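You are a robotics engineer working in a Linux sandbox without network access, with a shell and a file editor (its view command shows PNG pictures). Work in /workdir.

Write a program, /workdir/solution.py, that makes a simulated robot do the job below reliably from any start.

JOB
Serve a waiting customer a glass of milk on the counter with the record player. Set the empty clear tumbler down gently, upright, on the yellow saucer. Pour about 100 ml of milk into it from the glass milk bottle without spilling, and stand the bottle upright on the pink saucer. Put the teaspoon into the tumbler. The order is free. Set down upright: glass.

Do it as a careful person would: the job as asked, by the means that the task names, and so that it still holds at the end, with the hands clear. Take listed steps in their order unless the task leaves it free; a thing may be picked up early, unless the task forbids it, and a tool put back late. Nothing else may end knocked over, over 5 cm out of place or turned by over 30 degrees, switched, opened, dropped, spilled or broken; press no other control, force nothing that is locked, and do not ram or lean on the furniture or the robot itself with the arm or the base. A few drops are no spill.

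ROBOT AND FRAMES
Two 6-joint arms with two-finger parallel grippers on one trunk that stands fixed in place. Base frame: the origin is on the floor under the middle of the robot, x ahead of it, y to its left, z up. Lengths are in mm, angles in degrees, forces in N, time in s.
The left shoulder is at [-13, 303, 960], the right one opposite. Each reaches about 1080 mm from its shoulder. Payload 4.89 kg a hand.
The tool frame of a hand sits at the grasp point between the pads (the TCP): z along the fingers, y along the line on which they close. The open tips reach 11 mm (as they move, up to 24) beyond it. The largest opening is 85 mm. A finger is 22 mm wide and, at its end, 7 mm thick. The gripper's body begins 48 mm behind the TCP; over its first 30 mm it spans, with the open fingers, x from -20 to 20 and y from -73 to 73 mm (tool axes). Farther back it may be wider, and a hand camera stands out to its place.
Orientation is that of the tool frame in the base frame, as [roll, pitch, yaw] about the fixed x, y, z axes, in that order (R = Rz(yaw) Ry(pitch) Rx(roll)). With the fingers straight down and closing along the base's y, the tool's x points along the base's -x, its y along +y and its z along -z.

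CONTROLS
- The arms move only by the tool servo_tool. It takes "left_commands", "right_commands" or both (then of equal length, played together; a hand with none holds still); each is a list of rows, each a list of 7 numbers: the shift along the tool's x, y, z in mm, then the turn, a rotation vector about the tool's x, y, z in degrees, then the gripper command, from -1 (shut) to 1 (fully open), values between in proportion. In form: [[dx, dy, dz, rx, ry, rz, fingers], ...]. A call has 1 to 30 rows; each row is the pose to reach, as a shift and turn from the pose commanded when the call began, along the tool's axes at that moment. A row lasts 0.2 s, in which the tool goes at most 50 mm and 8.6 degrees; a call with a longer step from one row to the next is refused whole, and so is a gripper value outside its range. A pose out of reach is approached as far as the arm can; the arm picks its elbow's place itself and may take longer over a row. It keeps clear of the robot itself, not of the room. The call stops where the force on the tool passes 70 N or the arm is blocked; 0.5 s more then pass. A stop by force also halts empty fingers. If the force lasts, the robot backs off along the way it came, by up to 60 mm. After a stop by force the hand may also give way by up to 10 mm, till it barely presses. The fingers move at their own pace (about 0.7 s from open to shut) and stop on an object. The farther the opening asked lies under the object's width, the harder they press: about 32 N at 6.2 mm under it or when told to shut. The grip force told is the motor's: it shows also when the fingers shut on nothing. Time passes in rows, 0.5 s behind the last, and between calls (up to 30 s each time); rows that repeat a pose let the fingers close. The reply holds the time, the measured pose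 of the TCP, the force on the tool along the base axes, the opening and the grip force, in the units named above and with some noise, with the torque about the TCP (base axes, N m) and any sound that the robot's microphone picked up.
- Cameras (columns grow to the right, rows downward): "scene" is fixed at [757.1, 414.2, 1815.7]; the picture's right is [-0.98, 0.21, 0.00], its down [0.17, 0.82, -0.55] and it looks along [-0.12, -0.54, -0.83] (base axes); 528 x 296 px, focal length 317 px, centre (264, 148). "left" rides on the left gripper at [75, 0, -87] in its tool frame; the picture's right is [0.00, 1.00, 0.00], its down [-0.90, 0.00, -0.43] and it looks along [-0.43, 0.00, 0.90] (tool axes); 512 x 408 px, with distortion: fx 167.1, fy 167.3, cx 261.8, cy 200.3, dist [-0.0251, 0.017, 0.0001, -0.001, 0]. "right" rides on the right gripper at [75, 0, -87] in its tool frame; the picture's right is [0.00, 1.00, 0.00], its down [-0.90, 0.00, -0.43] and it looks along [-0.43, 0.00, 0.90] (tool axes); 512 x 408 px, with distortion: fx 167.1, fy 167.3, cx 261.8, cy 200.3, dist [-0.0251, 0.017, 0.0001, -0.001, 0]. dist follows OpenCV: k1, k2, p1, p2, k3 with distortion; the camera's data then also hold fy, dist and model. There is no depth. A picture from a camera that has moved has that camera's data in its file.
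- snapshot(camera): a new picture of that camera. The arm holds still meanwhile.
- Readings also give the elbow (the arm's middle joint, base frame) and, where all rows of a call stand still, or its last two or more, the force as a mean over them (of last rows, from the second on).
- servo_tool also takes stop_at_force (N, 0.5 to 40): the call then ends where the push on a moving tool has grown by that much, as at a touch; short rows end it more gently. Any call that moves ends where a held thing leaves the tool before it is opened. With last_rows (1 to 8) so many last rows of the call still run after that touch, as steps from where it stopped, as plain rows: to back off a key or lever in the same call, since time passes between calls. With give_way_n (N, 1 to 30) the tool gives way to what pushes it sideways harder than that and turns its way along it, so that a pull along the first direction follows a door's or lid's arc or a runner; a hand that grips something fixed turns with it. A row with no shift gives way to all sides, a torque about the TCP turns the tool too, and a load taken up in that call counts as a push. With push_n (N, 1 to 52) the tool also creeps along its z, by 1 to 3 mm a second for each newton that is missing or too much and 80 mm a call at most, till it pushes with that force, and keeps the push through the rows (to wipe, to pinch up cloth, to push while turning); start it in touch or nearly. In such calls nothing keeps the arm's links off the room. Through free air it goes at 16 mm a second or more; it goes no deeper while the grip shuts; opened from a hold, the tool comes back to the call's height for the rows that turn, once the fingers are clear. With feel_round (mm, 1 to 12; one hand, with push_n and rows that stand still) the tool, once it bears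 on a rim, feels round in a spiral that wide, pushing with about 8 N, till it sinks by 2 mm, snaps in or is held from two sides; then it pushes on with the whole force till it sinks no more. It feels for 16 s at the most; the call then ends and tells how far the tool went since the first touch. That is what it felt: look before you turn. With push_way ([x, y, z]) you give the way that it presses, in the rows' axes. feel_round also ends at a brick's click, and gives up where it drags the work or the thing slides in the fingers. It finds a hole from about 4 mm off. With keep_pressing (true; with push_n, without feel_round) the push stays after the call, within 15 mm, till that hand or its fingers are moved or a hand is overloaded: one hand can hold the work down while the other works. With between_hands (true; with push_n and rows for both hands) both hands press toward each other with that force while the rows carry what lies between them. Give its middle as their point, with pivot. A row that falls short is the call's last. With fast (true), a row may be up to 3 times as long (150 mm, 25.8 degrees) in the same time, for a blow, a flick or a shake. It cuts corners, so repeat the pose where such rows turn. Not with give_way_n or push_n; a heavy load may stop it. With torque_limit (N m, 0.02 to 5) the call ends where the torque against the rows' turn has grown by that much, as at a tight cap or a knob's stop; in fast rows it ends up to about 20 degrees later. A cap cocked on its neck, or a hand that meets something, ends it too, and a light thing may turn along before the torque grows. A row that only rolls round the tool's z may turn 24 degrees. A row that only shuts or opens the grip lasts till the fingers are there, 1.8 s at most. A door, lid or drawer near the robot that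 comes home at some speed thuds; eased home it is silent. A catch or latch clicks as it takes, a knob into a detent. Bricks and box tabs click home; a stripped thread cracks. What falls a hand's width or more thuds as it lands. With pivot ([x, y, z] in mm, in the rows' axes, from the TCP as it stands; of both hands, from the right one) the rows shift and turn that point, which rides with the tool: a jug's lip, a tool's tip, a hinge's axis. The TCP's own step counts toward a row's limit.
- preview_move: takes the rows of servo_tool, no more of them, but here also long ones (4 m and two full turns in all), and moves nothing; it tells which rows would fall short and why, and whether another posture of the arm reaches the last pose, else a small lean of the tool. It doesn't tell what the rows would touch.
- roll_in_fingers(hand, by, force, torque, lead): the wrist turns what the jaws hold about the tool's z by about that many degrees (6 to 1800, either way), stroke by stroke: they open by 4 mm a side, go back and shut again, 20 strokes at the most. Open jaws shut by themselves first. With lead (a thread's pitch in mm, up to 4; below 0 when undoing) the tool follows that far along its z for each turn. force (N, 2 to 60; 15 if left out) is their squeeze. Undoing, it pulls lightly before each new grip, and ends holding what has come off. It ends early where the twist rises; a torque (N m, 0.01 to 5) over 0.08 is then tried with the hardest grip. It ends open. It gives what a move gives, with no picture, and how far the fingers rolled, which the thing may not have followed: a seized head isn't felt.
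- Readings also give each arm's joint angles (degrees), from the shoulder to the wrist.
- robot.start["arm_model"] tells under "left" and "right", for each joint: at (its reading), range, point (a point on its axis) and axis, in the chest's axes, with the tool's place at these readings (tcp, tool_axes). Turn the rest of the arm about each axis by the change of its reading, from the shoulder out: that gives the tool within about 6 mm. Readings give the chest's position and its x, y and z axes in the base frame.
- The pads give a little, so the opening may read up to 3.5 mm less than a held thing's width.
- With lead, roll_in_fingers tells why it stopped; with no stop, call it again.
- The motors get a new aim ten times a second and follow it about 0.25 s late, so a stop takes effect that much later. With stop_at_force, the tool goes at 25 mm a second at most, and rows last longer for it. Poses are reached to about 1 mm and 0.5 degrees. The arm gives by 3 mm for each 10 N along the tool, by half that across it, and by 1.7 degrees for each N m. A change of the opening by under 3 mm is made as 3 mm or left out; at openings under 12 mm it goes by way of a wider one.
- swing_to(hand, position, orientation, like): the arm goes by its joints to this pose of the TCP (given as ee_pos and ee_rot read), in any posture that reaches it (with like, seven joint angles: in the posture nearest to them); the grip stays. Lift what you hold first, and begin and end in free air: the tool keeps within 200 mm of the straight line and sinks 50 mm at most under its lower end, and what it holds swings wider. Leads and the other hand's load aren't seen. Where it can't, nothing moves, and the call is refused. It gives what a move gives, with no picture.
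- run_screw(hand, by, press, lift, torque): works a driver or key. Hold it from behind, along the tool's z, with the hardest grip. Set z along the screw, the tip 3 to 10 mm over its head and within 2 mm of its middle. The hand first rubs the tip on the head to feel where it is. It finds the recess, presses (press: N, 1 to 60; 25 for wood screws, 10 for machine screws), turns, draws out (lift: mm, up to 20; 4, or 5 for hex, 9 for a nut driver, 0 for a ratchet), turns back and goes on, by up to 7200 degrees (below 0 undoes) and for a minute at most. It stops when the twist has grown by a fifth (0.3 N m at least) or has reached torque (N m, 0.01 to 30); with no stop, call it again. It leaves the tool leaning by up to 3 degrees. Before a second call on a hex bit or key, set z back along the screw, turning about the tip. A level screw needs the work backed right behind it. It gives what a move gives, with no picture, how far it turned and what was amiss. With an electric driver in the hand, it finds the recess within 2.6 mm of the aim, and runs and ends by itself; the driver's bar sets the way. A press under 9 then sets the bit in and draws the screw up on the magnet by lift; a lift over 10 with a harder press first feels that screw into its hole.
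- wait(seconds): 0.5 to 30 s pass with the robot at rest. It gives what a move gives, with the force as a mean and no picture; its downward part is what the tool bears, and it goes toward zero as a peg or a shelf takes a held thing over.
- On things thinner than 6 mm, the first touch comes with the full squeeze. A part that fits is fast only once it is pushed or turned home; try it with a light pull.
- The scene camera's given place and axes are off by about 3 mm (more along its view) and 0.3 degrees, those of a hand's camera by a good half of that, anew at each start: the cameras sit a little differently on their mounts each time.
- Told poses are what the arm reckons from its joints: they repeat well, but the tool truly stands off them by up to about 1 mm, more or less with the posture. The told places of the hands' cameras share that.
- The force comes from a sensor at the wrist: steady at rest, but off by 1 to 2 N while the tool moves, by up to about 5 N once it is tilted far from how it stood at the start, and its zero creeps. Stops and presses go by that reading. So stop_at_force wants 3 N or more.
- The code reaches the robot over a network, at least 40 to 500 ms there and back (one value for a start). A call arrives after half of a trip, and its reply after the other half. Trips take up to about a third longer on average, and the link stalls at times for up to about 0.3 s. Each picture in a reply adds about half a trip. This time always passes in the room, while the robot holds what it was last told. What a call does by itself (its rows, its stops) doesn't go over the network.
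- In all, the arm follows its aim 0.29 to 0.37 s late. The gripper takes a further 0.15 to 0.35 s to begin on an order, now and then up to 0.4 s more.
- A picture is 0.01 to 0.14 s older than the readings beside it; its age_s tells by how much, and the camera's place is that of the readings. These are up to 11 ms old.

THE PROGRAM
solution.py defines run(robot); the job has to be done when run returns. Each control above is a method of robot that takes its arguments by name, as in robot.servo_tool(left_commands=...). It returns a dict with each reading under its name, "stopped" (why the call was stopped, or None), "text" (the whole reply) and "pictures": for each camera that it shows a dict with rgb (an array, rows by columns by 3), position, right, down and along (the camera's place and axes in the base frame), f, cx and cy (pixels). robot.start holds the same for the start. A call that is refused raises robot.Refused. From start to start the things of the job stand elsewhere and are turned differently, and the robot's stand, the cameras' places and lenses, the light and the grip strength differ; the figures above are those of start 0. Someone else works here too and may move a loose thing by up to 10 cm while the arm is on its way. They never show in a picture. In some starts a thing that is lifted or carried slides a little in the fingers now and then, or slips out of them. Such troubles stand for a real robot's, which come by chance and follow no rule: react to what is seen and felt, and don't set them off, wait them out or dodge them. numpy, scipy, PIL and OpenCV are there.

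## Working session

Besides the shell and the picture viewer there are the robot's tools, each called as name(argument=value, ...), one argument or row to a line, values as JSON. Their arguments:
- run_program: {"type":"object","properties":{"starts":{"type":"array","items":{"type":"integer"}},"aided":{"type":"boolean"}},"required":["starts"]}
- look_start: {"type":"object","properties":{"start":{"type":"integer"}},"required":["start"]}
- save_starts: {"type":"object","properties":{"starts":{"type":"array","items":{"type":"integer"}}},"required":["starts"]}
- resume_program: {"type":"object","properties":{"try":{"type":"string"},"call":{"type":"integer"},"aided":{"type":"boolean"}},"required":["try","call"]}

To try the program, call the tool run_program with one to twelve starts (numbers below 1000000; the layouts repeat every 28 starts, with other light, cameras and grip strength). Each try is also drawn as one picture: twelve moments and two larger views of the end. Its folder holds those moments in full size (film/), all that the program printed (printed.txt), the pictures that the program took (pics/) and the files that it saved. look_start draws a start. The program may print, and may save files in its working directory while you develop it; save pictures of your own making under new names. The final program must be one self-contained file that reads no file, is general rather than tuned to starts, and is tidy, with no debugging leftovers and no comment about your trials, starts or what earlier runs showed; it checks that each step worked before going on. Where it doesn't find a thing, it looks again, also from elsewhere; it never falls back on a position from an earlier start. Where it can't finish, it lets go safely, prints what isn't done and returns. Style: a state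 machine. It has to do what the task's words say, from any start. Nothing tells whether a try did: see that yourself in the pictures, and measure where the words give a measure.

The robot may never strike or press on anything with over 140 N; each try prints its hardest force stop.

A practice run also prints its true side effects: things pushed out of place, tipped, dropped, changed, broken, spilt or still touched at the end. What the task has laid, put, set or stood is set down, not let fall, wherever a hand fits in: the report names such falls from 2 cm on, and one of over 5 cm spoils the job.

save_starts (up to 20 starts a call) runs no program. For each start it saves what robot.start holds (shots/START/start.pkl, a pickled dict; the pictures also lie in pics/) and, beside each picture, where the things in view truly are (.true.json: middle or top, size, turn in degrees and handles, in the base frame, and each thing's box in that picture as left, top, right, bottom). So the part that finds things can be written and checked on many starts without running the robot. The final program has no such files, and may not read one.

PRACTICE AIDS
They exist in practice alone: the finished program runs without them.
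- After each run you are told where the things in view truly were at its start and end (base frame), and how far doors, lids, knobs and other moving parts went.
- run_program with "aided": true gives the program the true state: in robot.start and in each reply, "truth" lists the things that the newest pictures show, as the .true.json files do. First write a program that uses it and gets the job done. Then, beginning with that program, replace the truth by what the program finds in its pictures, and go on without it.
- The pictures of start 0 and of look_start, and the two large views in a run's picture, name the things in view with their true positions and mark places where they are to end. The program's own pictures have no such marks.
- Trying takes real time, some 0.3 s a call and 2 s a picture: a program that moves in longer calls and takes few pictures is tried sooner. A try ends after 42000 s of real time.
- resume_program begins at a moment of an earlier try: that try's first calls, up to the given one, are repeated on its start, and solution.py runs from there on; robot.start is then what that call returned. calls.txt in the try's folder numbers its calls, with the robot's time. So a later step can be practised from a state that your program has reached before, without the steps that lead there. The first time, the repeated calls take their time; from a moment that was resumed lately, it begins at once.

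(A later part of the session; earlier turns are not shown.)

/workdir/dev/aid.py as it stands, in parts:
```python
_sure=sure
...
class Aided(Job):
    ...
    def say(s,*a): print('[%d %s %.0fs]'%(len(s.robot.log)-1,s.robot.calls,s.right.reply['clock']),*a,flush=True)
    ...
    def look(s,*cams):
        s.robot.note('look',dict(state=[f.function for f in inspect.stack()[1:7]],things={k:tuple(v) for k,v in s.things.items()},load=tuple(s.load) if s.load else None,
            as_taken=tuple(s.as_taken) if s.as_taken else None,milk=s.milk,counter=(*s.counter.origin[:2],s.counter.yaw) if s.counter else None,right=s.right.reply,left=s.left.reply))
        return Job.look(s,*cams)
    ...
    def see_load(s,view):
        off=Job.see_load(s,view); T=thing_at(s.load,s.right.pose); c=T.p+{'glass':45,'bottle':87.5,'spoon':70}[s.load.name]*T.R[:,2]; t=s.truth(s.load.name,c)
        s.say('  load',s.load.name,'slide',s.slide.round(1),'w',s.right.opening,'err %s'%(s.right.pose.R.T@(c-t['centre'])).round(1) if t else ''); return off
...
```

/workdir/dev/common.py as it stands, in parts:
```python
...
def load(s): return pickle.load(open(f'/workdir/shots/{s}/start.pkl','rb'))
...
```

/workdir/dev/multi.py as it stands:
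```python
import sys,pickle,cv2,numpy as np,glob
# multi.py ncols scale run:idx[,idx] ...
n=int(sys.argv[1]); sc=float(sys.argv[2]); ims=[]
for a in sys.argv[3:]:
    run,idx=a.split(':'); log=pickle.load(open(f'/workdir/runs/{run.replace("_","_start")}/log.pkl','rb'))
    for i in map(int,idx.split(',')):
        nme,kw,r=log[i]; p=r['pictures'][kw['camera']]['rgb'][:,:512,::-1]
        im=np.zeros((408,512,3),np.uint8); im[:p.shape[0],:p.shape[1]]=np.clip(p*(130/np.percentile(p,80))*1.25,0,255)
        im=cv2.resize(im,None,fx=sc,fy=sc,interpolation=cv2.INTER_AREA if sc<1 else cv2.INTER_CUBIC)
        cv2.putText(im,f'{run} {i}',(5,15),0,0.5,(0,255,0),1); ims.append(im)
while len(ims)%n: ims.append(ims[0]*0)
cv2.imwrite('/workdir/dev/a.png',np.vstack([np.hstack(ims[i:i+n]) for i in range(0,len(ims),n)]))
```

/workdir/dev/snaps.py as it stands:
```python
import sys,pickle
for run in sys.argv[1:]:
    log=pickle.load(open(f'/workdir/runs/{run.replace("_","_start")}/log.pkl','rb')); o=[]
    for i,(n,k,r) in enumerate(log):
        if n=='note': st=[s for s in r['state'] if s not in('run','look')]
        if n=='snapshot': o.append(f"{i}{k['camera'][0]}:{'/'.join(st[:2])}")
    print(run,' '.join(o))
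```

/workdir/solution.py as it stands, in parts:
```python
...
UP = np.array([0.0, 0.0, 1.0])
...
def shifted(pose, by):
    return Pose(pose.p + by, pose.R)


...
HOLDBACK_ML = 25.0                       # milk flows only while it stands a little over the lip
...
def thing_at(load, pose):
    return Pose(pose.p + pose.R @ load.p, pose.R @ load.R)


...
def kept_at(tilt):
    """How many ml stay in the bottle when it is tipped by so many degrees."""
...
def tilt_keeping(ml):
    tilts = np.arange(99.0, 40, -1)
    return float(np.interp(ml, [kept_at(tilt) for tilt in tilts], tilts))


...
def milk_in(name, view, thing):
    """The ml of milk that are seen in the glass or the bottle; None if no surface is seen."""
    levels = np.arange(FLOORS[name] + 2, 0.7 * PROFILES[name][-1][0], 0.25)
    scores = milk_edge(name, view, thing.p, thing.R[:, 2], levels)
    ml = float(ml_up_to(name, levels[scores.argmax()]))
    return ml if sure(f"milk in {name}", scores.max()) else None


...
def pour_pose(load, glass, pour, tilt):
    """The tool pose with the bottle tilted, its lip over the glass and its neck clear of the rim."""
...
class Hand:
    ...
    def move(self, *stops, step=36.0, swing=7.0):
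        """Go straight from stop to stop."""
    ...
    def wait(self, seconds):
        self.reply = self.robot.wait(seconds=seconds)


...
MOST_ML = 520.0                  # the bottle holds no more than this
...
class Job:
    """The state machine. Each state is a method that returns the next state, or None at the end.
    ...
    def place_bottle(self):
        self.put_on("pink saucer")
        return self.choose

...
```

```bash
cd /workdir/runs; for s in 5 8; do echo "=== $s"; grep -v "^    score" 010_start$s/printed.txt | head -52 | cut -c1-230; done
```

```text
=== 5
[0 0 0s] FIND_ROOM
[1 1 0s] SURVEY
[17 12 16s]   counter [560.  73.   0.] -0.35 yellow saucer [ 723. -169.  900.] err [ 0.3 -1.8] | pink saucer [657. 118. 900.] err [ 1.1 -2.1] | bottle [1069. -269.  900.] err [ 3.1 -3.2] | glass [ 926. -257.  900.] err [-1.   0.1]
[17 12 16s] TAKE_GLASS
[21 15 30s]   again off 2.8 glass [ 928. -255.  900.] err [1. 2.]
  INHAND 25 41.5 glass [17.8  0.3 19.8] -0.2 71.0 ['take', 'take_glass', 'state']
[27 20 42s]   load glass slide [ 0.8 -0.6  0.2] w 71.0 err [ 0.6 -0.3  0.6]
[27 20 42s] PLACE_GLASS
[32 24 45s]   load glass slide [1.3 0.5 0.3] w 71.0 err [-0.4  0.1  0.6]
[32 24 45s]   again off 1.6 yellow saucer [ 723. -167.  900.] err [ 0.2 -0.2]
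[41 32 61s]   again off 3.5 yellow saucer [ 720. -169.  900.] err [-2.8 -1.8]
[41 32 61s]   again off 3.1 glass [ 726. -169.  905.] err [ 3.5 -1.3]
[41 32 61s] TAKE_BOTTLE
[47 37 76s]   again off 1.6 bottle [1068. -268.  900.] err [ 2. -2.]
  INHAND 51 87.4 bottle [-30.3   0.1   9.5] 0.6 78.8 ['take', 'take_bottle', 'state']
[53 42 87s]   load bottle slide [18.8 -0.2 -0.7] w 78.8 err [-0.2 -0.1 -0.8]
take_bottle: the bottle has slid in the fingers
[53 42 87s] RECOVER
[56 44 90s]   load bottle slide [18.7  0.1 -0.9] w 78.8 err [-0.4 -0.3 -0.4]
[64 52 111s] SURVEY
[82 65 130s]   counter [560.  73.   0.] -0.35 yellow saucer [ 721. -169.  900.] err [-2.  -2.2] | pink saucer [658. 117. 900.] err [ 1.6 -3.2] | spoon [ 620. -325.  906.] err [ 5.6 -2.4] | glass [ 723. -168.  905.] err [1.2 0.3] |
[82 65 130s] TAKE_BOTTLE
[88 70 150s]   again off 2.4 bottle [1061. -253.  900.] err [ 2.1 -1.1]
  INHAND 92 160.5 bottle [-0.8  0.1  1.8] -0.0 77.7 ['take', 'take_bottle', 'state']
[94 75 160s]   load bottle slide [-0.4 -0.6  0.4] w 77.7 err [ 0.2 -0.1  0.8]
[94 75 160s] POUR
  INHAND 95 169.3 bottle [-5.6 -0.   1.9] 0.8 77.7 ['travel', 'face_glass', 'pour', 'state']
[97 77 169s]   load bottle slide [ 4.3 -0.6  0.9] w 77.7 err [0.4 0.  1.6]
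[97 77 169s]   again off 2.3 glass [ 721. -167.  905.] err [-1.   0.7]
[97 77 169s]   gauge milk 0.0 full 278.3254741539708 kept 520.0 bottle 278.3254741539708 glass None
[97 77 169s]   tip Pour(yaw=np.float64(10.827754351507615), side=-1) 278.3254741539708 180.3254741539708
[100 79 177s]   load bottle slide [ 4.9 -1.5  2.1] w 77.7 err [-0.   0.5  1.2]
  INHAND 108 211.1 bottle [-8.8 -0.8  0.9] -0.6 77.7 ['travel', 'pour', 'state']
[110 88 211s]   load bottle slide [ 7.4 -1.6  1.7] w 77.7 err [0.4 0.8 2.3]
[110 88 211s]   gauge milk 106.1 full 278.3254741539708 kept 180.3 bottle 181.13245143353652 glass 114.11706683963098
[110 88 211s] PLACE_BOTTLE
[115 92 215s]   load bottle slide [8.5 0.4 5.5] w 77.7 err [0.2 0.1 4.7]
[115 92 215s]   again off 0.7 pink saucer [657. 116. 900.] err [ 1.2 -3.8]
  INHAND 116 218.5 bottle [-9.2 -0.8  0.9] 3.7 77.7 ['travel', 'carry_over', 'put_on', 'place_bottle']
[120 96 218s]   load bottle slide [8.6 1.  6.1] w 77.7 err [0.6 0.8 5.7]
[120 96 218s]   again off 2.6 pink saucer [660. 115. 900.] err [ 3.6 -4.7]
  INHAND 124 232.0 bottle [-9.5 -3.8  2.8] 4.7 85.1 ['set_opening', 'put_down', 'put_on', 'place_bottle', 'state']
  MOVED 125 234.4 bottle [654. 116. 995.] [648. 114. 996.] 6 [594.9, 74.3, 1024.7] ['put_down', 'put_on', 'place_bottle', 'state']
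  MOVED 125 234.4 saucer1 [656. 120. 907.] [650. 119. 907.] 0 [594.9, 74.3, 1024.7] ['put_down', 'put_on', 'place_bottle', 'state']
[129 104 234s]   again off 9.6 pink saucer [650. 117. 900.] err [ 0.2 -1.8]
[129 104 234s]   again off 7.6 bottle [652. 114. 907.] err [4.  0.2]
[129 104 234s] TAKE_SPOON
[137 111 258s]   again off 1.4 spoon [ 619. -324.  906.] err [ 4.6 -1.4]
  MOVED 141 267.7 spoon [ 614. -323.  907.] [ 615. -320.  908.] 22 [577.4, -308.4, 926.3] ['set_opening', 'take', 'take_spoon', 'state']
  INHAND 142 269.7 spoon [39.6 -2.6 13.6] 0 3.0 ['take', 'take_spoon', 'state']
[144 117 270s]   load spoon slide [45.  0.  0.] w 3.0 err [49.8  2.6  6.1]
take_spoon: the spoon has slid in the fingers
=== 8
[0 0 0s] FIND_ROOM
[1 1 0s] SURVEY
[17 12 13s]   counter [558.9  71.9   0. ] -0.14 yellow saucer [ 784. -114.  900.] err [-2.1  1.6] | pink saucer [652. 140. 900.] err [-0.5 -1.6] | bottle [1042.    7.  900.] err [1.6 0.8] | glass [ 765. -254.  900.] err [-0.9  1.4
[17 12 13s] TAKE_GLASS
  MOVED 19 25.6 glass [ 766. -255.  945.] [ 713. -252.  945.] 0 [713.5, -251.8, 1032.2] ['travel', 'line_up', 'take', 'take_glass']
[21 15 26s]   again off 53.9 glass [ 711. -252.  900.] err [-1.8 -0.1]
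[25 18 29s]   again off 0.5 glass [ 711. -252.  900.] err [-2.   0.4]
  INHAND 29 38.7 glass [14.9 -0.5 21.4] -0.1 70.7 ['take', 'take_glass', 'state']
[31 23 39s]   load glass slide [-0.1  0.6 -1.1] w 70.7 err [ 0.8  0.5 -0. ]
[31 23 39s] PLACE_GLASS
  STOP 32 stopped in row 5 (right hand): the held thing left the tool; the commanded pose is now the measured one ['travel', 'carry_over', 'put_on', 'place_glass']
  INHAND 32 41.6 glass [112.5  20.7  13.3] 85.5 0.0 ['travel', 'carry_over', 'put_on', 'place_glass']
  MOVED 32 41.6 saucer0 [ 786. -116.  907.] [ 789. -112.  907.] 0 [767.4, -141.5, 1015.3] ['travel', 'carry_over', 'put_on', 'place_glass']
place_glass: a move was stopped: stopped in row 5 (right hand): the held thing left the tool; the commanded pose is now the measured one
[32 24 42s] RECOVER
  MOVED 33 43.2 glass [ 686. -136.  934.] [ 642. -147.  933.] 87 [767.4, -141.5, 1015.2] ['set_opening', 'withdraw', 'recover', 'state']
  MOVED 34 45.3 glass [ 642. -147.  933.] [ 656. -140.  933.] 87 [730.4, -149.5, 1061.7] ['withdraw', 'recover', 'state']
[35 27 47s] SURVEY
survey: the bottle isn't seen
[51 38 58s] RECOVER
[52 39 64s] SURVEY
survey: the glass isn't seen
[68 50 74s] RECOVER
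[69 51 81s] SURVEY
survey: the glass isn't seen
[85 62 92s] RECOVER
[86 63 100s] SURVEY
survey: the bottle isn't seen
[102 74 110s] RECOVER
[103 75 116s] SURVEY
survey: the glass isn't seen
[119 86 127s] RECOVER
[120 87 134s] SURVEY
survey: the glass isn't seen
[136 98 145s] RECOVER
[137 99 152s] SURVEY
survey: the bottle isn't seen
[153 110 163s] RECOVER
[154 111 169s] SURVEY
survey: the glass isn't seen
[170 122 180s] RECOVER
[171 123 187s] SURVEY
survey: the glass isn't seen
[187 134 198s] RECOVER
[188 135 206s] SURVEY
survey: the bottle isn't seen
[204 146 216s] RECOVER
[205 147 222s] SURVEY
survey: the glass isn't seen
[221 158 232s] GIVE_UP
[221 158 232s] RECOVER
Not done: the tumbler isn't on the yellow saucer; only 0 ml of milk are poured; the bottle isn't on the pink saucer; the teaspoon isn't in the tumbler
```

```bash
cd /workdir/runs; for s in 5 9 18 22 6 7 10; do echo "=== $s"; grep -E "gauge|tip P|SOUND|milk in" 010_start$s/printed.txt | uniq | cut -c1-200; done
```

```text
=== 5
    score milk in bottle 0.34  
[97 77 169s]   gauge milk 0.0 full 278.3254741539708 kept 520.0 bottle 278.3254741539708 glass None
[97 77 169s]   tip Pour(yaw=np.float64(10.827754351507615), side=-1) 278.3254741539708 180.3254741539708
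    score milk in bottle 0.37  
    score milk in glass 0.51  
    score milk in bottle 0.37  
    score milk in glass 0.51  
[110 88 211s]   gauge milk 106.1 full 278.3254741539708 kept 180.3 bottle 181.13245143353652 glass 114.11706683963098
=== 9
    score milk in bottle 0.29  
[56 44 78s]   gauge milk 0.0 full 271.6986771503048 kept 520.0 bottle 271.6986771503048 glass None
[56 44 78s]   tip Pour(yaw=np.float64(12.630379209597706), side=-1) 271.6986771503048 173.69867715030477
    score milk in bottle 0.27  
    score milk in glass 0.52  
    score milk in bottle 0.27  
    score milk in glass 0.52  
[69 55 116s]   gauge milk 99.9 full 271.6986771503048 kept 173.7 bottle 175.61012059714824 glass 101.8846524715345
=== 18
    score milk in bottle 0.31  
[56 44 83s]   gauge milk 0.0 full 278.3254741539708 kept 520.0 bottle 278.3254741539708 glass None
[56 44 83s]   tip Pour(yaw=np.float64(15.325095144259826), side=1) 278.3254741539708 180.3254741539708
    score milk in bottle 0.4  
    score milk in glass 0.53  
    score milk in bottle 0.4  
    score milk in glass 0.53  
[69 55 122s]   gauge milk 96.9 full 278.3254741539708 kept 180.3 bottle 184.4458499353695 glass 95.8322639886396
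=== 22
    score milk in bottle 0.44  
[59 46 82s]   gauge milk 0.0 full 301.5192636668017 kept 520.0 bottle 301.5192636668017 glass None
[59 46 82s]   tip Pour(yaw=np.float64(0.8025649584059167), side=-1) 301.5192636668017 203.5192636668017
    score milk in bottle 0.33  
    score milk in glass 0.52  
    score milk in bottle 0.33  
    score milk in glass 0.52  
[72 57 120s]   gauge milk 121.8 full 301.5192636668017 kept 203.5 bottle 181.13245143353652 glass 121.84907811245404
=== 6
    score milk in bottle 0.35  
[56 44 92s]   gauge milk 0.0 full 236.3557597974196 kept 520.0 bottle 236.3557597974196 glass None
[56 44 92s]   tip Pour(yaw=np.float64(24.097325850759375), side=1) 236.3557597974196 138.3557597974196
    score milk in bottle 0.44  
    score milk in glass 0.52  
    score milk in bottle 0.44  
    score milk in glass 0.52  
[69 55 134s]   gauge milk 121.8 full 236.3557597974196 kept 138.4 bottle 113.76001522959916 glass 121.84907811245404
=== 7
    score milk in bottle 0.27  
[60 47 86s]   gauge milk 0.0 full 242.9825568010856 kept 520.0 bottle 242.9825568010856 glass None
[60 47 86s]   tip Pour(yaw=np.float64(14.220902014980204), side=1) 242.9825568010856 144.9825568010856
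    score milk in bottle 0.32  
    score milk in glass 0.49  
    score milk in bottle 0.32  
    score milk in glass 0.49  
[73 58 125s]   gauge milk 101.5 full 242.9825568010856 kept 145.0 bottle 142.47613557881834 glass 104.92677981205631
=== 10
    score milk in bottle 0.35  
[60 47 86s]   gauge milk 0.0 full 217.57983495369936 kept 520.0 bottle 217.57983495369936 glass None
[60 47 86s]   tip Pour(yaw=np.float64(19.298903195144526), side=1) 217.57983495369936 119.57983495369936
    score milk in bottle 0.39  
    score milk in glass 0.53  
    score milk in bottle 0.39  
    score milk in glass 0.53  
[73 58 127s]   gauge milk 139.9 full 217.57983495369936 kept 119.6 bottle 114.86448139687681 glass 139.88734712897462
```

```bash
cd /workdir/dev; python multi.py 4 0.9 010_10:59,72 010_6:55,68 010_22:58,71 010_9:55,68 2>&1 | tail -3; python snaps.py 010_10 010_6 010_22
```

```text
    nme,kw,r=log[i]; p=r['pictures'][kw['camera']]['rgb'][:,:512,::-1]
                       ~^^^^^^^^^^^^
KeyError: 'pictures'
010_10 5r:survey/state 8r:survey/state 11r:survey/state 14r:survey/state 16l:survey/state 17s:survey/state 21r:line_up/take 25r:line_up/take 31r:take/take_glass 34r:put_on/place_glass 35l:put_on/place_glass 36s:put_on/place_glass 43r:put_on/place_glass 44l:put_on/place_glass 45s:put_on/place_glass 51r:line_up/take 57r:take/take_bottle 60r:face_glass/pour 63r:tip/tip 73r:pour/state 76r:put_on/place_bottle 77l:put_on/place_bottle 78s:put_on/place_bottle 85r:put_on/place_bottle 86l:put_on/place_bottle 87s:put_on/place_bottle 95r:line_up/take 102r:take/take_spoon 106r:place_spoon/state 112r:check_spoon/state
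010_6 5r:survey/state 8r:survey/state 11r:survey/state 14r:survey/state 16l:survey/state 17s:survey/state 21r:line_up/take 27r:take/take_glass 30r:put_on/place_glass 31l:put_on/place_glass 32s:put_on/place_glass 39r:put_on/place_glass 40l:put_on/place_glass 41s:put_on/place_glass 47r:line_up/take 53r:take/take_bottle 56r:face_glass/pour 59r:tip/tip 69r:pour/state 72r:put_on/place_bottle 73l:put_on/place_bottle 74s:put_on/place_bottle 81r:put_on/place_bottle 82l:put_on/place_bottle 83s:put_on/place_bottle 91r:line_up/take 98r:take/take_spoon 102r:place_spoon/state 108r:check_spoon/state
010_22 5r:survey/state 8r:survey/state 11r:survey/state 14r:survey/state 16l:survey/state 17s:survey/state 21r:line_up/take 27r:take/take_glass 30r:put_on/place_glass 31l:put_on/place_glass 32s:put_on/place_glass 39r:put_on/place_glass 40l:put_on/place_glass 41s:put_on/place_glass 47r:line_up/take 50r:line_up/take 56r:take/take_bottle 59r:face_glass/pour 62r:tip/tip 72r:pour/state 75r:put_on/place_bottle 76l:put_on/place_bottle 77s:put_on/place_bottle 84r:put_on/place_bottle 85l:put_on/place_bottle 86s:put_on/place_bottle 94r:line_up/take 106r:survey/state 109r:survey/state 112r:survey/state 115r:survey/state 117l:survey/state 118s:survey/state 124r:line_up/take 127r:line_up/take 140r:survey/state 143r:survey/state 146r:survey/state 149r:survey/state 151l:survey/state 152s:survey/state 158r:line_up/take 161r:line_up/take 168r:take/take_spoon 172r:place_spoon/state 178r:check_spoon/state
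```

```bash
cd /workdir/dev; python multi.py 4 0.95 010_10:60,73 010_6:56,69 010_22:59,72 010_9:56,69
```

```text
(no output)
```

View /workdir/dev/a.png

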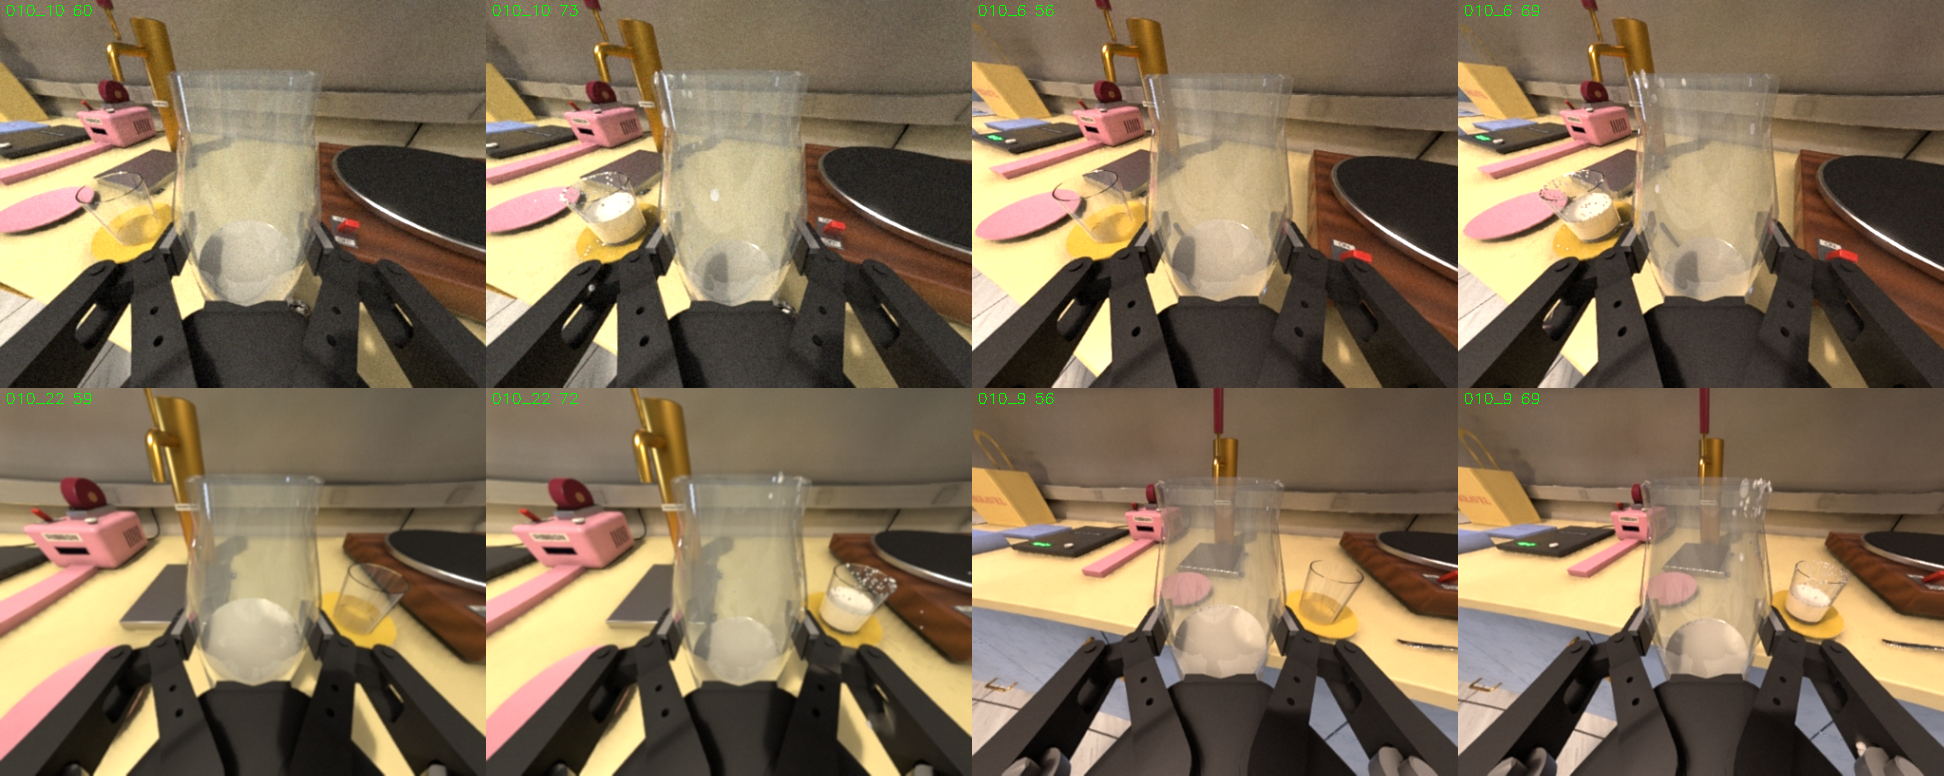

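```bash
cd /workdir/dev; python - <<'E'
import pickle,numpy as np
from scipy.spatial.transform import Rotation
for s,a in ((22,57),(6,54),(10,58),(9,54),(18,54),(7,58)):
    log=pickle.load(open(f'/workdir/runs/010_start{s}/log.pkl','rb')); print('==',s)
    for i in range(a,a+14):
        n,k,r=log[i]
        if n in('note','snapshot'): continue
        R=Rotation.from_euler('xyz',r['right_ee_rot'],degrees=True).as_matrix()
        t=[t for t in r.get('truth',[]) if t['name']=='milk bottle']
        print(i,n[:5],len(k.get('right_commands',[])),r['clock'],r['right_ee_pos'],'y.z %.2f'%np.degrees(np.arcsin(R[2,1])),r['right_force'],r.get('right_mean force'),r['right_moment'],r['right_grip_width'],t and t[0]['tilt'])
print(log[a+8][2]['text'])
E
```

```text
== 22
57 servo 4 81.7 [666.4, -108.6, 1028.8] y.z 0.05 [1.9, -1.5, -5.8] None [0.01, -0.07, 0.2] 78.0 1
60 servo 24 88.5 [767.1, -195.0, 1024.1] y.z -68.45 [1.6, -0.9, -4.6] None [-0.18, 0.08, 0.2] 78.0 69
63 servo 10 92.2 [768.3, -197.1, 1028.0] y.z -76.51 [1.8, -1.8, -5.4] None [-0.13, -0.05, 0.31] 78.0 77
64 servo 30 99.0 [768.2, -197.5, 1028.5] y.z -80.35 [1.4, -1.5, -4.2] None [-0.14, 0.07, 0.25] 78.0 81
65 servo 20 103.8 [767.2, -198.7, 1032.8] y.z -82.88 [1.9, -1.0, -4.8] None [-0.11, -0.09, 0.19] 77.6 83
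66 wait 0 109.5 [767.2, -198.7, 1032.8] y.z -82.88 [1.9, -1.1, -4.6] [1.9, -1.18, -4.62] [-0.1, -0.11, 0.21] 77.6 83
67 servo 4 111.1 [767.6, -196.5, 1024.8] y.z -71.32 [1.3, -1.9, -2.6] None [-0.17, 0.19, 0.29] 77.6 72
68 wait 0 113.2 [767.6, -196.5, 1024.8] y.z -71.41 [1.4, -2.0, -2.6] [1.35, -1.93, -2.51] [-0.17, 0.17, 0.31] 77.6 72
69 servo 20 118.0 [768.3, -184.9, 1037.9] y.z 0.11 [1.7, -1.1, -4.9] None [-0.01, -0.12, 0.15] 77.6 0
70 servo 6 120.0 [665.2, -108.6, 1029.0] y.z 0.07 [1.7, -1.7, -4.1] None [0.0, -0.01, 0.25] 77.6 0
== 6
54 servo 14 92.2 [659.3, -203.3, 1025.8] y.z 0.12 [1.0, -1.9, -4.2] None [-0.14, 0.14, 0.22] 77.8 1
57 servo 25 99.7 [716.0, -78.6, 1024.5] y.z 71.79 [1.1, -2.4, -4.4] None [-0.07, 0.17, 0.29] 77.8 72
60 servo 11 104.0 [712.2, -78.6, 1028.8] y.z 79.88 [1.2, -2.5, -4.3] None [-0.09, 0.17, 0.29] 77.8 80
61 servo 30 111.0 [711.2, -77.1, 1032.1] y.z 83.62 [1.2, -2.6, -4.3] None [-0.09, 0.09, 0.31] 77.8 84
62 servo 23 116.7 [712.2, -75.4, 1034.9] y.z 87.02 [0.7, -2.3, -3.8] None [-0.11, 0.09, 0.27] 77.8 87
63 wait 0 122.5 [712.3, -75.5, 1035.2] y.z 87.02 [0.9, -2.3, -3.5] [0.9, -2.39, -3.56] [-0.11, 0.09, 0.28] 77.0 87
64 servo 5 124.5 [712.3, -79.3, 1026.4] y.z 75.02 [1.0, -2.4, -3.2] None [-0.09, 0.15, 0.3] 77.8 75
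65 wait 0 126.9 [712.3, -79.3, 1026.3] y.z 75.02 [1.1, -2.2, -3.3] [0.98, -2.3, -3.28] [-0.09, 0.14, 0.27] 77.0 75
66 servo 21 132.1 [717.0, -87.2, 1036.1] y.z -0.07 [0.9, -2.5, -2.7] None [-0.13, 0.19, 0.26] 77.8 3
67 servo 6 134.3 [659.0, -203.8, 1025.9] y.z -0.04 [0.9, -1.6, -2.9] None [-0.15, 0.16, 0.16] 77.8 1
== 10
58 servo 13 86.1 [638.6, -274.7, 1026.9] y.z -0.17 [1.6, 0.5, -6.0] None [0.05, -0.15, 0.04] 77.7 1
61 servo 26 93.3 [700.0, -155.0, 1024.6] y.z 72.93 [1.2, 0.5, -5.9] None [0.11, -0.15, 0.02] 77.7 73
64 servo 10 97.2 [703.4, -151.5, 1029.5] y.z 80.74 [1.4, 0.5, -6.1] None [0.11, -0.18, 0.01] 77.7 81
65 servo 30 104.0 [701.6, -151.5, 1033.5] y.z 84.65 [1.5, 0.5, -5.5] None [0.09, -0.18, 0.04] 77.7 85
66 servo 25 109.8 [702.3, -149.3, 1036.1] y.z 87.94 [1.3, 0.5, -5.3] None [0.1, -0.23, 0.03] 77.7 88
67 wait 0 115.5 [702.3, -149.4, 1036.1] y.z 87.94 [1.4, 0.7, -4.9] [1.39, 0.55, -5.13] [0.09, -0.21, 0.0] 77.7 88
68 servo 4 117.2 [703.7, -152.9, 1026.9] y.z 76.37 [1.1, 0.9, -4.5] None [0.08, -0.14, -0.01] 77.7 77
69 wait 0 119.4 [703.6, -152.8, 1027.1] y.z 76.37 [1.2, 0.8, -4.6] [1.11, 0.79, -4.53] [0.09, -0.15, -0.01] 77.7 77
70 servo 22 124.6 [706.3, -162.8, 1036.8] y.z -0.21 [1.4, 0.7, -4.8] None [0.04, -0.18, 0.01] 77.7 0
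71 servo 6 126.7 [639.6, -275.6, 1027.1] y.z -0.04 [1.5, 1.2, -4.7] None [0.02, -0.15, -0.04] 77.7 1
== 9
54 servo 24 78.3 [498.3, -20.8, 1027.4] y.z 0.26 [-1.1, -3.2, -4.1] None [0.11, 0.12, 0.36] 77.6 3
57 servo 24 84.9 [641.6, -83.4, 1023.6] y.z -69.89 [-1.4, -2.8, -5.0] None [-0.04, -0.02, 0.25] 77.6 70
60 servo 11 88.6 [643.0, -82.6, 1028.3] y.z -78.21 [-1.0, -3.4, -5.2] None [0.0, -0.04, 0.33] 77.6 78
61 servo 30 95.3 [642.8, -83.2, 1030.8] y.z -81.98 [-1.3, -3.1, -5.1] None [0.02, -0.05, 0.27] 77.6 82
62 servo 20 100.0 [642.3, -84.4, 1033.9] y.z -84.64 [-0.9, -3.2, -4.6] None [0.0, -0.05, 0.3] 77.6 84
63 wait 0 105.6 [642.3, -84.4, 1033.9] y.z -84.64 [-0.8, -2.7, -4.4] [-0.9, -2.85, -4.39] [0.01, -0.04, 0.24] 77.6 84
64 servo 4 107.1 [642.1, -81.9, 1025.6] y.z -72.69 [-1.0, -3.0, -4.5] None [0.02, -0.07, 0.27] 77.6 72
65 wait 0 109.2 [642.1, -82.0, 1025.6] y.z -72.69 [-0.9, -2.8, -4.1] [-0.93, -2.82, -4.28] [-0.01, -0.01, 0.26] 77.6 72
66 servo 21 114.1 [640.3, -71.2, 1038.3] y.z -0.37 [-0.9, -2.9, -3.4] None [0.12, 0.09, 0.34] 77.6 0
67 servo 7 116.2 [498.0, -20.6, 1027.5] y.z 0.40 [-0.7, -3.7, -3.4] None [0.13, 0.11, 0.44] 77.6 3
== 18
54 servo 16 82.8 [644.2, -305.7, 1039.8] y.z 0.23 [2.2, 6.4, -2.4] None [-0.35, 0.45, -0.8] 78.8 1
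57 servo 26 89.8 [770.4, -164.8, 1028.0] y.z 69.34 [2.5, 6.3, -1.6] None [0.02, 0.63, -0.91] 78.8 69
60 servo 11 93.6 [767.2, -162.9, 1031.3] y.z 77.88 [2.3, 6.7, -1.6] None [0.03, 0.61, -1.01] 78.8 78
61 servo 30 100.4 [767.1, -162.1, 1032.5] y.z 81.56 [2.7, 6.7, -1.4] None [0.04, 0.62, -0.98] 78.8 81
62 servo 20 105.2 [766.2, -160.3, 1034.0] y.z 84.11 [2.7, 6.7, -1.0] None [0.03, 0.57, -0.97] 78.8 84
63 wait 0 110.8 [766.2, -160.3, 1034.0] y.z 84.11 [2.5, 6.5, -0.6] [2.56, 6.53, -0.7] [0.02, 0.6, -0.95] 78.8 84
64 servo 4 112.4 [767.1, -163.8, 1028.8] y.z 72.84 [2.5, 6.8, -0.9] None [0.01, 0.59, -0.98] 78.8 73
65 wait 0 114.5 [767.1, -163.8, 1029.0] y.z 72.62 [2.5, 7.0, -0.6] [2.47, 6.89, -0.64] [0.01, 0.63, -1.02] 78.8 72
66 servo 21 119.8 [773.7, -185.6, 1050.5] y.z -0.22 [1.9, 6.0, -1.4] None [-0.33, 0.45, -0.78] 78.8 1
67 servo 7 122.0 [644.5, -305.7, 1039.8] y.z 0.39 [2.0, 6.8, -2.1] None [-0.36, 0.39, -0.9] 78.8 2
== 7
58 servo 11 85.8 [718.2, -269.6, 1024.3] y.z 0.15 [-0.1, 0.5, -4.4] None [-0.06, -0.06, -0.05] 78.0 1
61 servo 25 92.7 [826.3, -167.1, 1024.2] y.z 71.17 [0.4, 0.0, -4.4] None [0.07, -0.07, 0.03] 78.0 71
64 servo 11 96.6 [820.8, -166.9, 1028.0] y.z 79.60 [0.2, 0.3, -5.2] None [0.04, -0.19, -0.02] 78.0 79
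65 servo 30 103.4 [821.2, -166.8, 1032.3] y.z 83.31 [0.0, 0.5, -4.1] None [0.03, -0.06, -0.05] 78.0 83
66 servo 22 108.5 [821.0, -165.8, 1034.0] y.z 86.53 [-0.7, 0.4, -3.8] None [0.02, -0.1, -0.04] 78.0 86
67 wait 0 114.2 [821.0, -165.8, 1034.0] y.z 86.53 [-0.7, 0.6, -3.9] [-0.44, 0.51, -3.97] [0.01, -0.15, -0.07] 78.0 86
68 servo 5 116.0 [821.0, -167.5, 1025.8] y.z 74.78 [0.2, 0.7, -2.4] None [0.02, 0.07, -0.06] 78.0 74
69 wait 0 118.2 [821.1, -167.6, 1026.0] y.z 74.78 [0.4, 0.2, -2.2] [0.47, 0.36, -2.61] [0.04, 0.1, 0.01] 78.0 75
70 servo 21 123.2 [823.4, -177.2, 1035.4] y.z -0.14 [-0.4, -0.1, -3.3] None [-0.05, -0.06, 0.02] 77.5 3
71 servo 6 125.2 [718.2, -269.2, 1023.3] y.z 0.11 [-0.2, 0.4, -3.2] None [-0.06, -0.03, -0.03] 77.5 2
clock: 108.5
left_ee_pos: [399.8, 390.1, 1270.2]
left_ee_rot: [-179.9, 40.1, 135.2]
left_force: [-0.3, -0.8, -0.4]
left_moment: [0.05, -0.03, 0.06]
left_grip_width: 85.3
left_grasp_force: 0.0
left_joint angles: [-52.8, -36.5, 0.0, 101.6, 58.7, 50.3, -100.0]
left_elbow: [-87.0, 215.2, 1301.9]
right_ee_pos: [821.0, -165.8, 1034.0]
right_ee_rot: [90.7, -3.4, 90.8]
right_force: [-0.7, 0.4, -3.8]
right_moment: [0.02, -0.1, -0.04]
right_grip_width: 78.0
right_grasp_force: 33.7
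right_joint angles: [12.3, 30.8, 0.0, 87.9, 28.0, -101.5, -86.4]
right_elbow: [271.2, -366.9, 1325.1]
right joints allow a turn about the tool's z of: [260.0, -80.0]
chest position: [-0.0, -0.0, 960.0]
chest axes: [[1.0, 0.0, -0.0001], [0.0, 1.0, 0.0], [0.0001, 0.0, 1.0]]
```

```bash
cd /workdir/dev; python multi.py 3 1.2 010_10:63 010_6:59 010_22:62 010_9:59 010_18:59 010_7:63
```

```text
(no output)
```

View /workdir/dev/a.png

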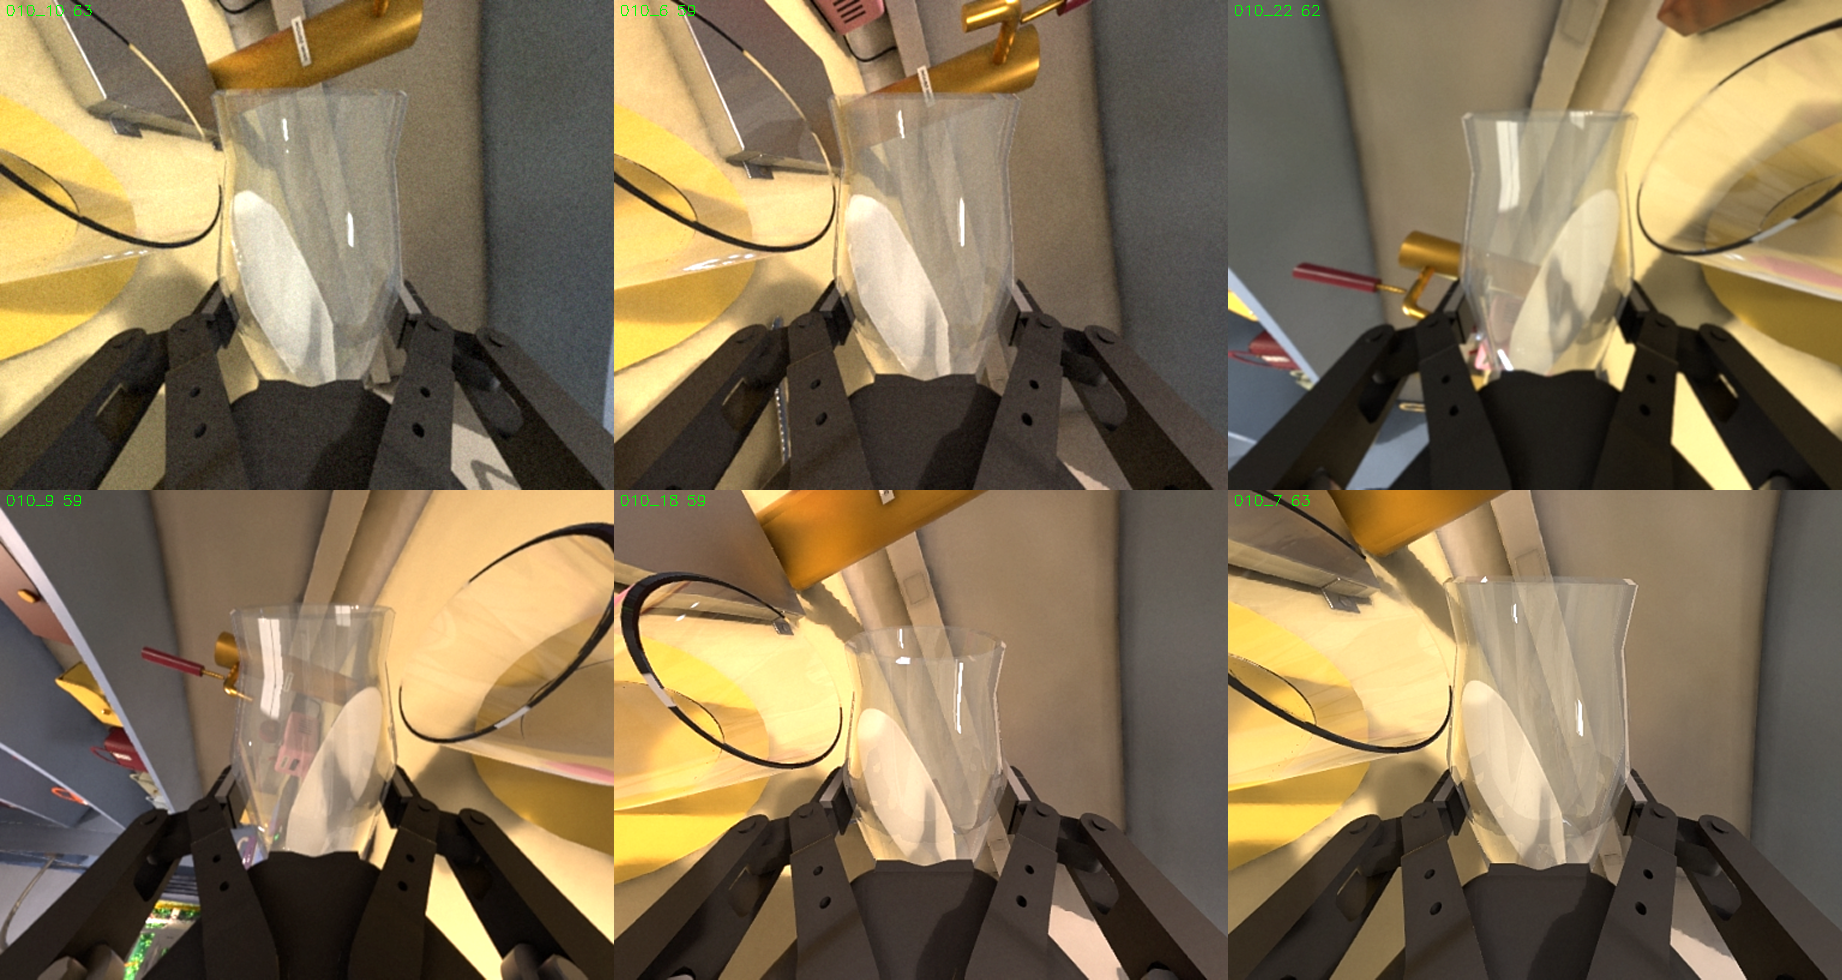

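```bash
cd /workdir/dev; cat > exp_pour.py <<'E'

def _tip(s,pour,content,keep):
    s.say('  tip',pour,content,keep)
    hand,glass,load=s.right,s.things['glass'],s.load
    brimming,last=tilt_keeping(content+HOLDBACK_ML),tilt_keeping(keep)
    def turn_to(tilt,step,rise=0.0):
        now=np.degrees(np.arccos(np.clip(thing_at(load,hand.pose).R[2,2],-1,1)))
        tilts=np.linspace(now,tilt,int(abs(tilt-now)/step)+2)
        hand.move(*[shifted(pour_pose(load,glass,pour,t),rise*UP) for t in tilts[1:]],step=25.0)
    turn_to(brimming-8,4.0); s.see_load(*s.look('right')); load=s.load; s.kept=keep
    turn_to(brimming-2,1.0)
    for t in np.arange(brimming-2,last+0.1,0.5):
        turn_to(t,0.3); v,=s.look('right'); s.say('  step %.2f'%t,'model %.0f'%(content-kept_at(t)),'glass',milk_in('glass',v,glass))
    for _ in range(3):
        hand.wait(1.0); v,=s.look('right'); s.say('  wait','glass',milk_in('glass',v,glass))
    turn_to(last-4,2.0); v,=s.look('right'); s.say('  back','glass',milk_in('glass',v,glass))
    hand.wait(1.0); v,=s.look('right'); s.say('  back','glass',milk_in('glass',v,glass))
    turn_to(0,4.0)
Aided.tip=_tip
Aided.place_bottle=lambda s:None if s.kept<MOST_ML else Job.place_bottle(s)
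Job.poured=lambda s:s.kept<MOST_ML
_sure2=sure
def sure(what,score,share=1.0): return _sure(what,score,share)
E
cat src/*.py logwrap.py aid.py exp_pour.py > ../solution.py; cd ..; python -c "import solution"
```

```text
(no output)
```

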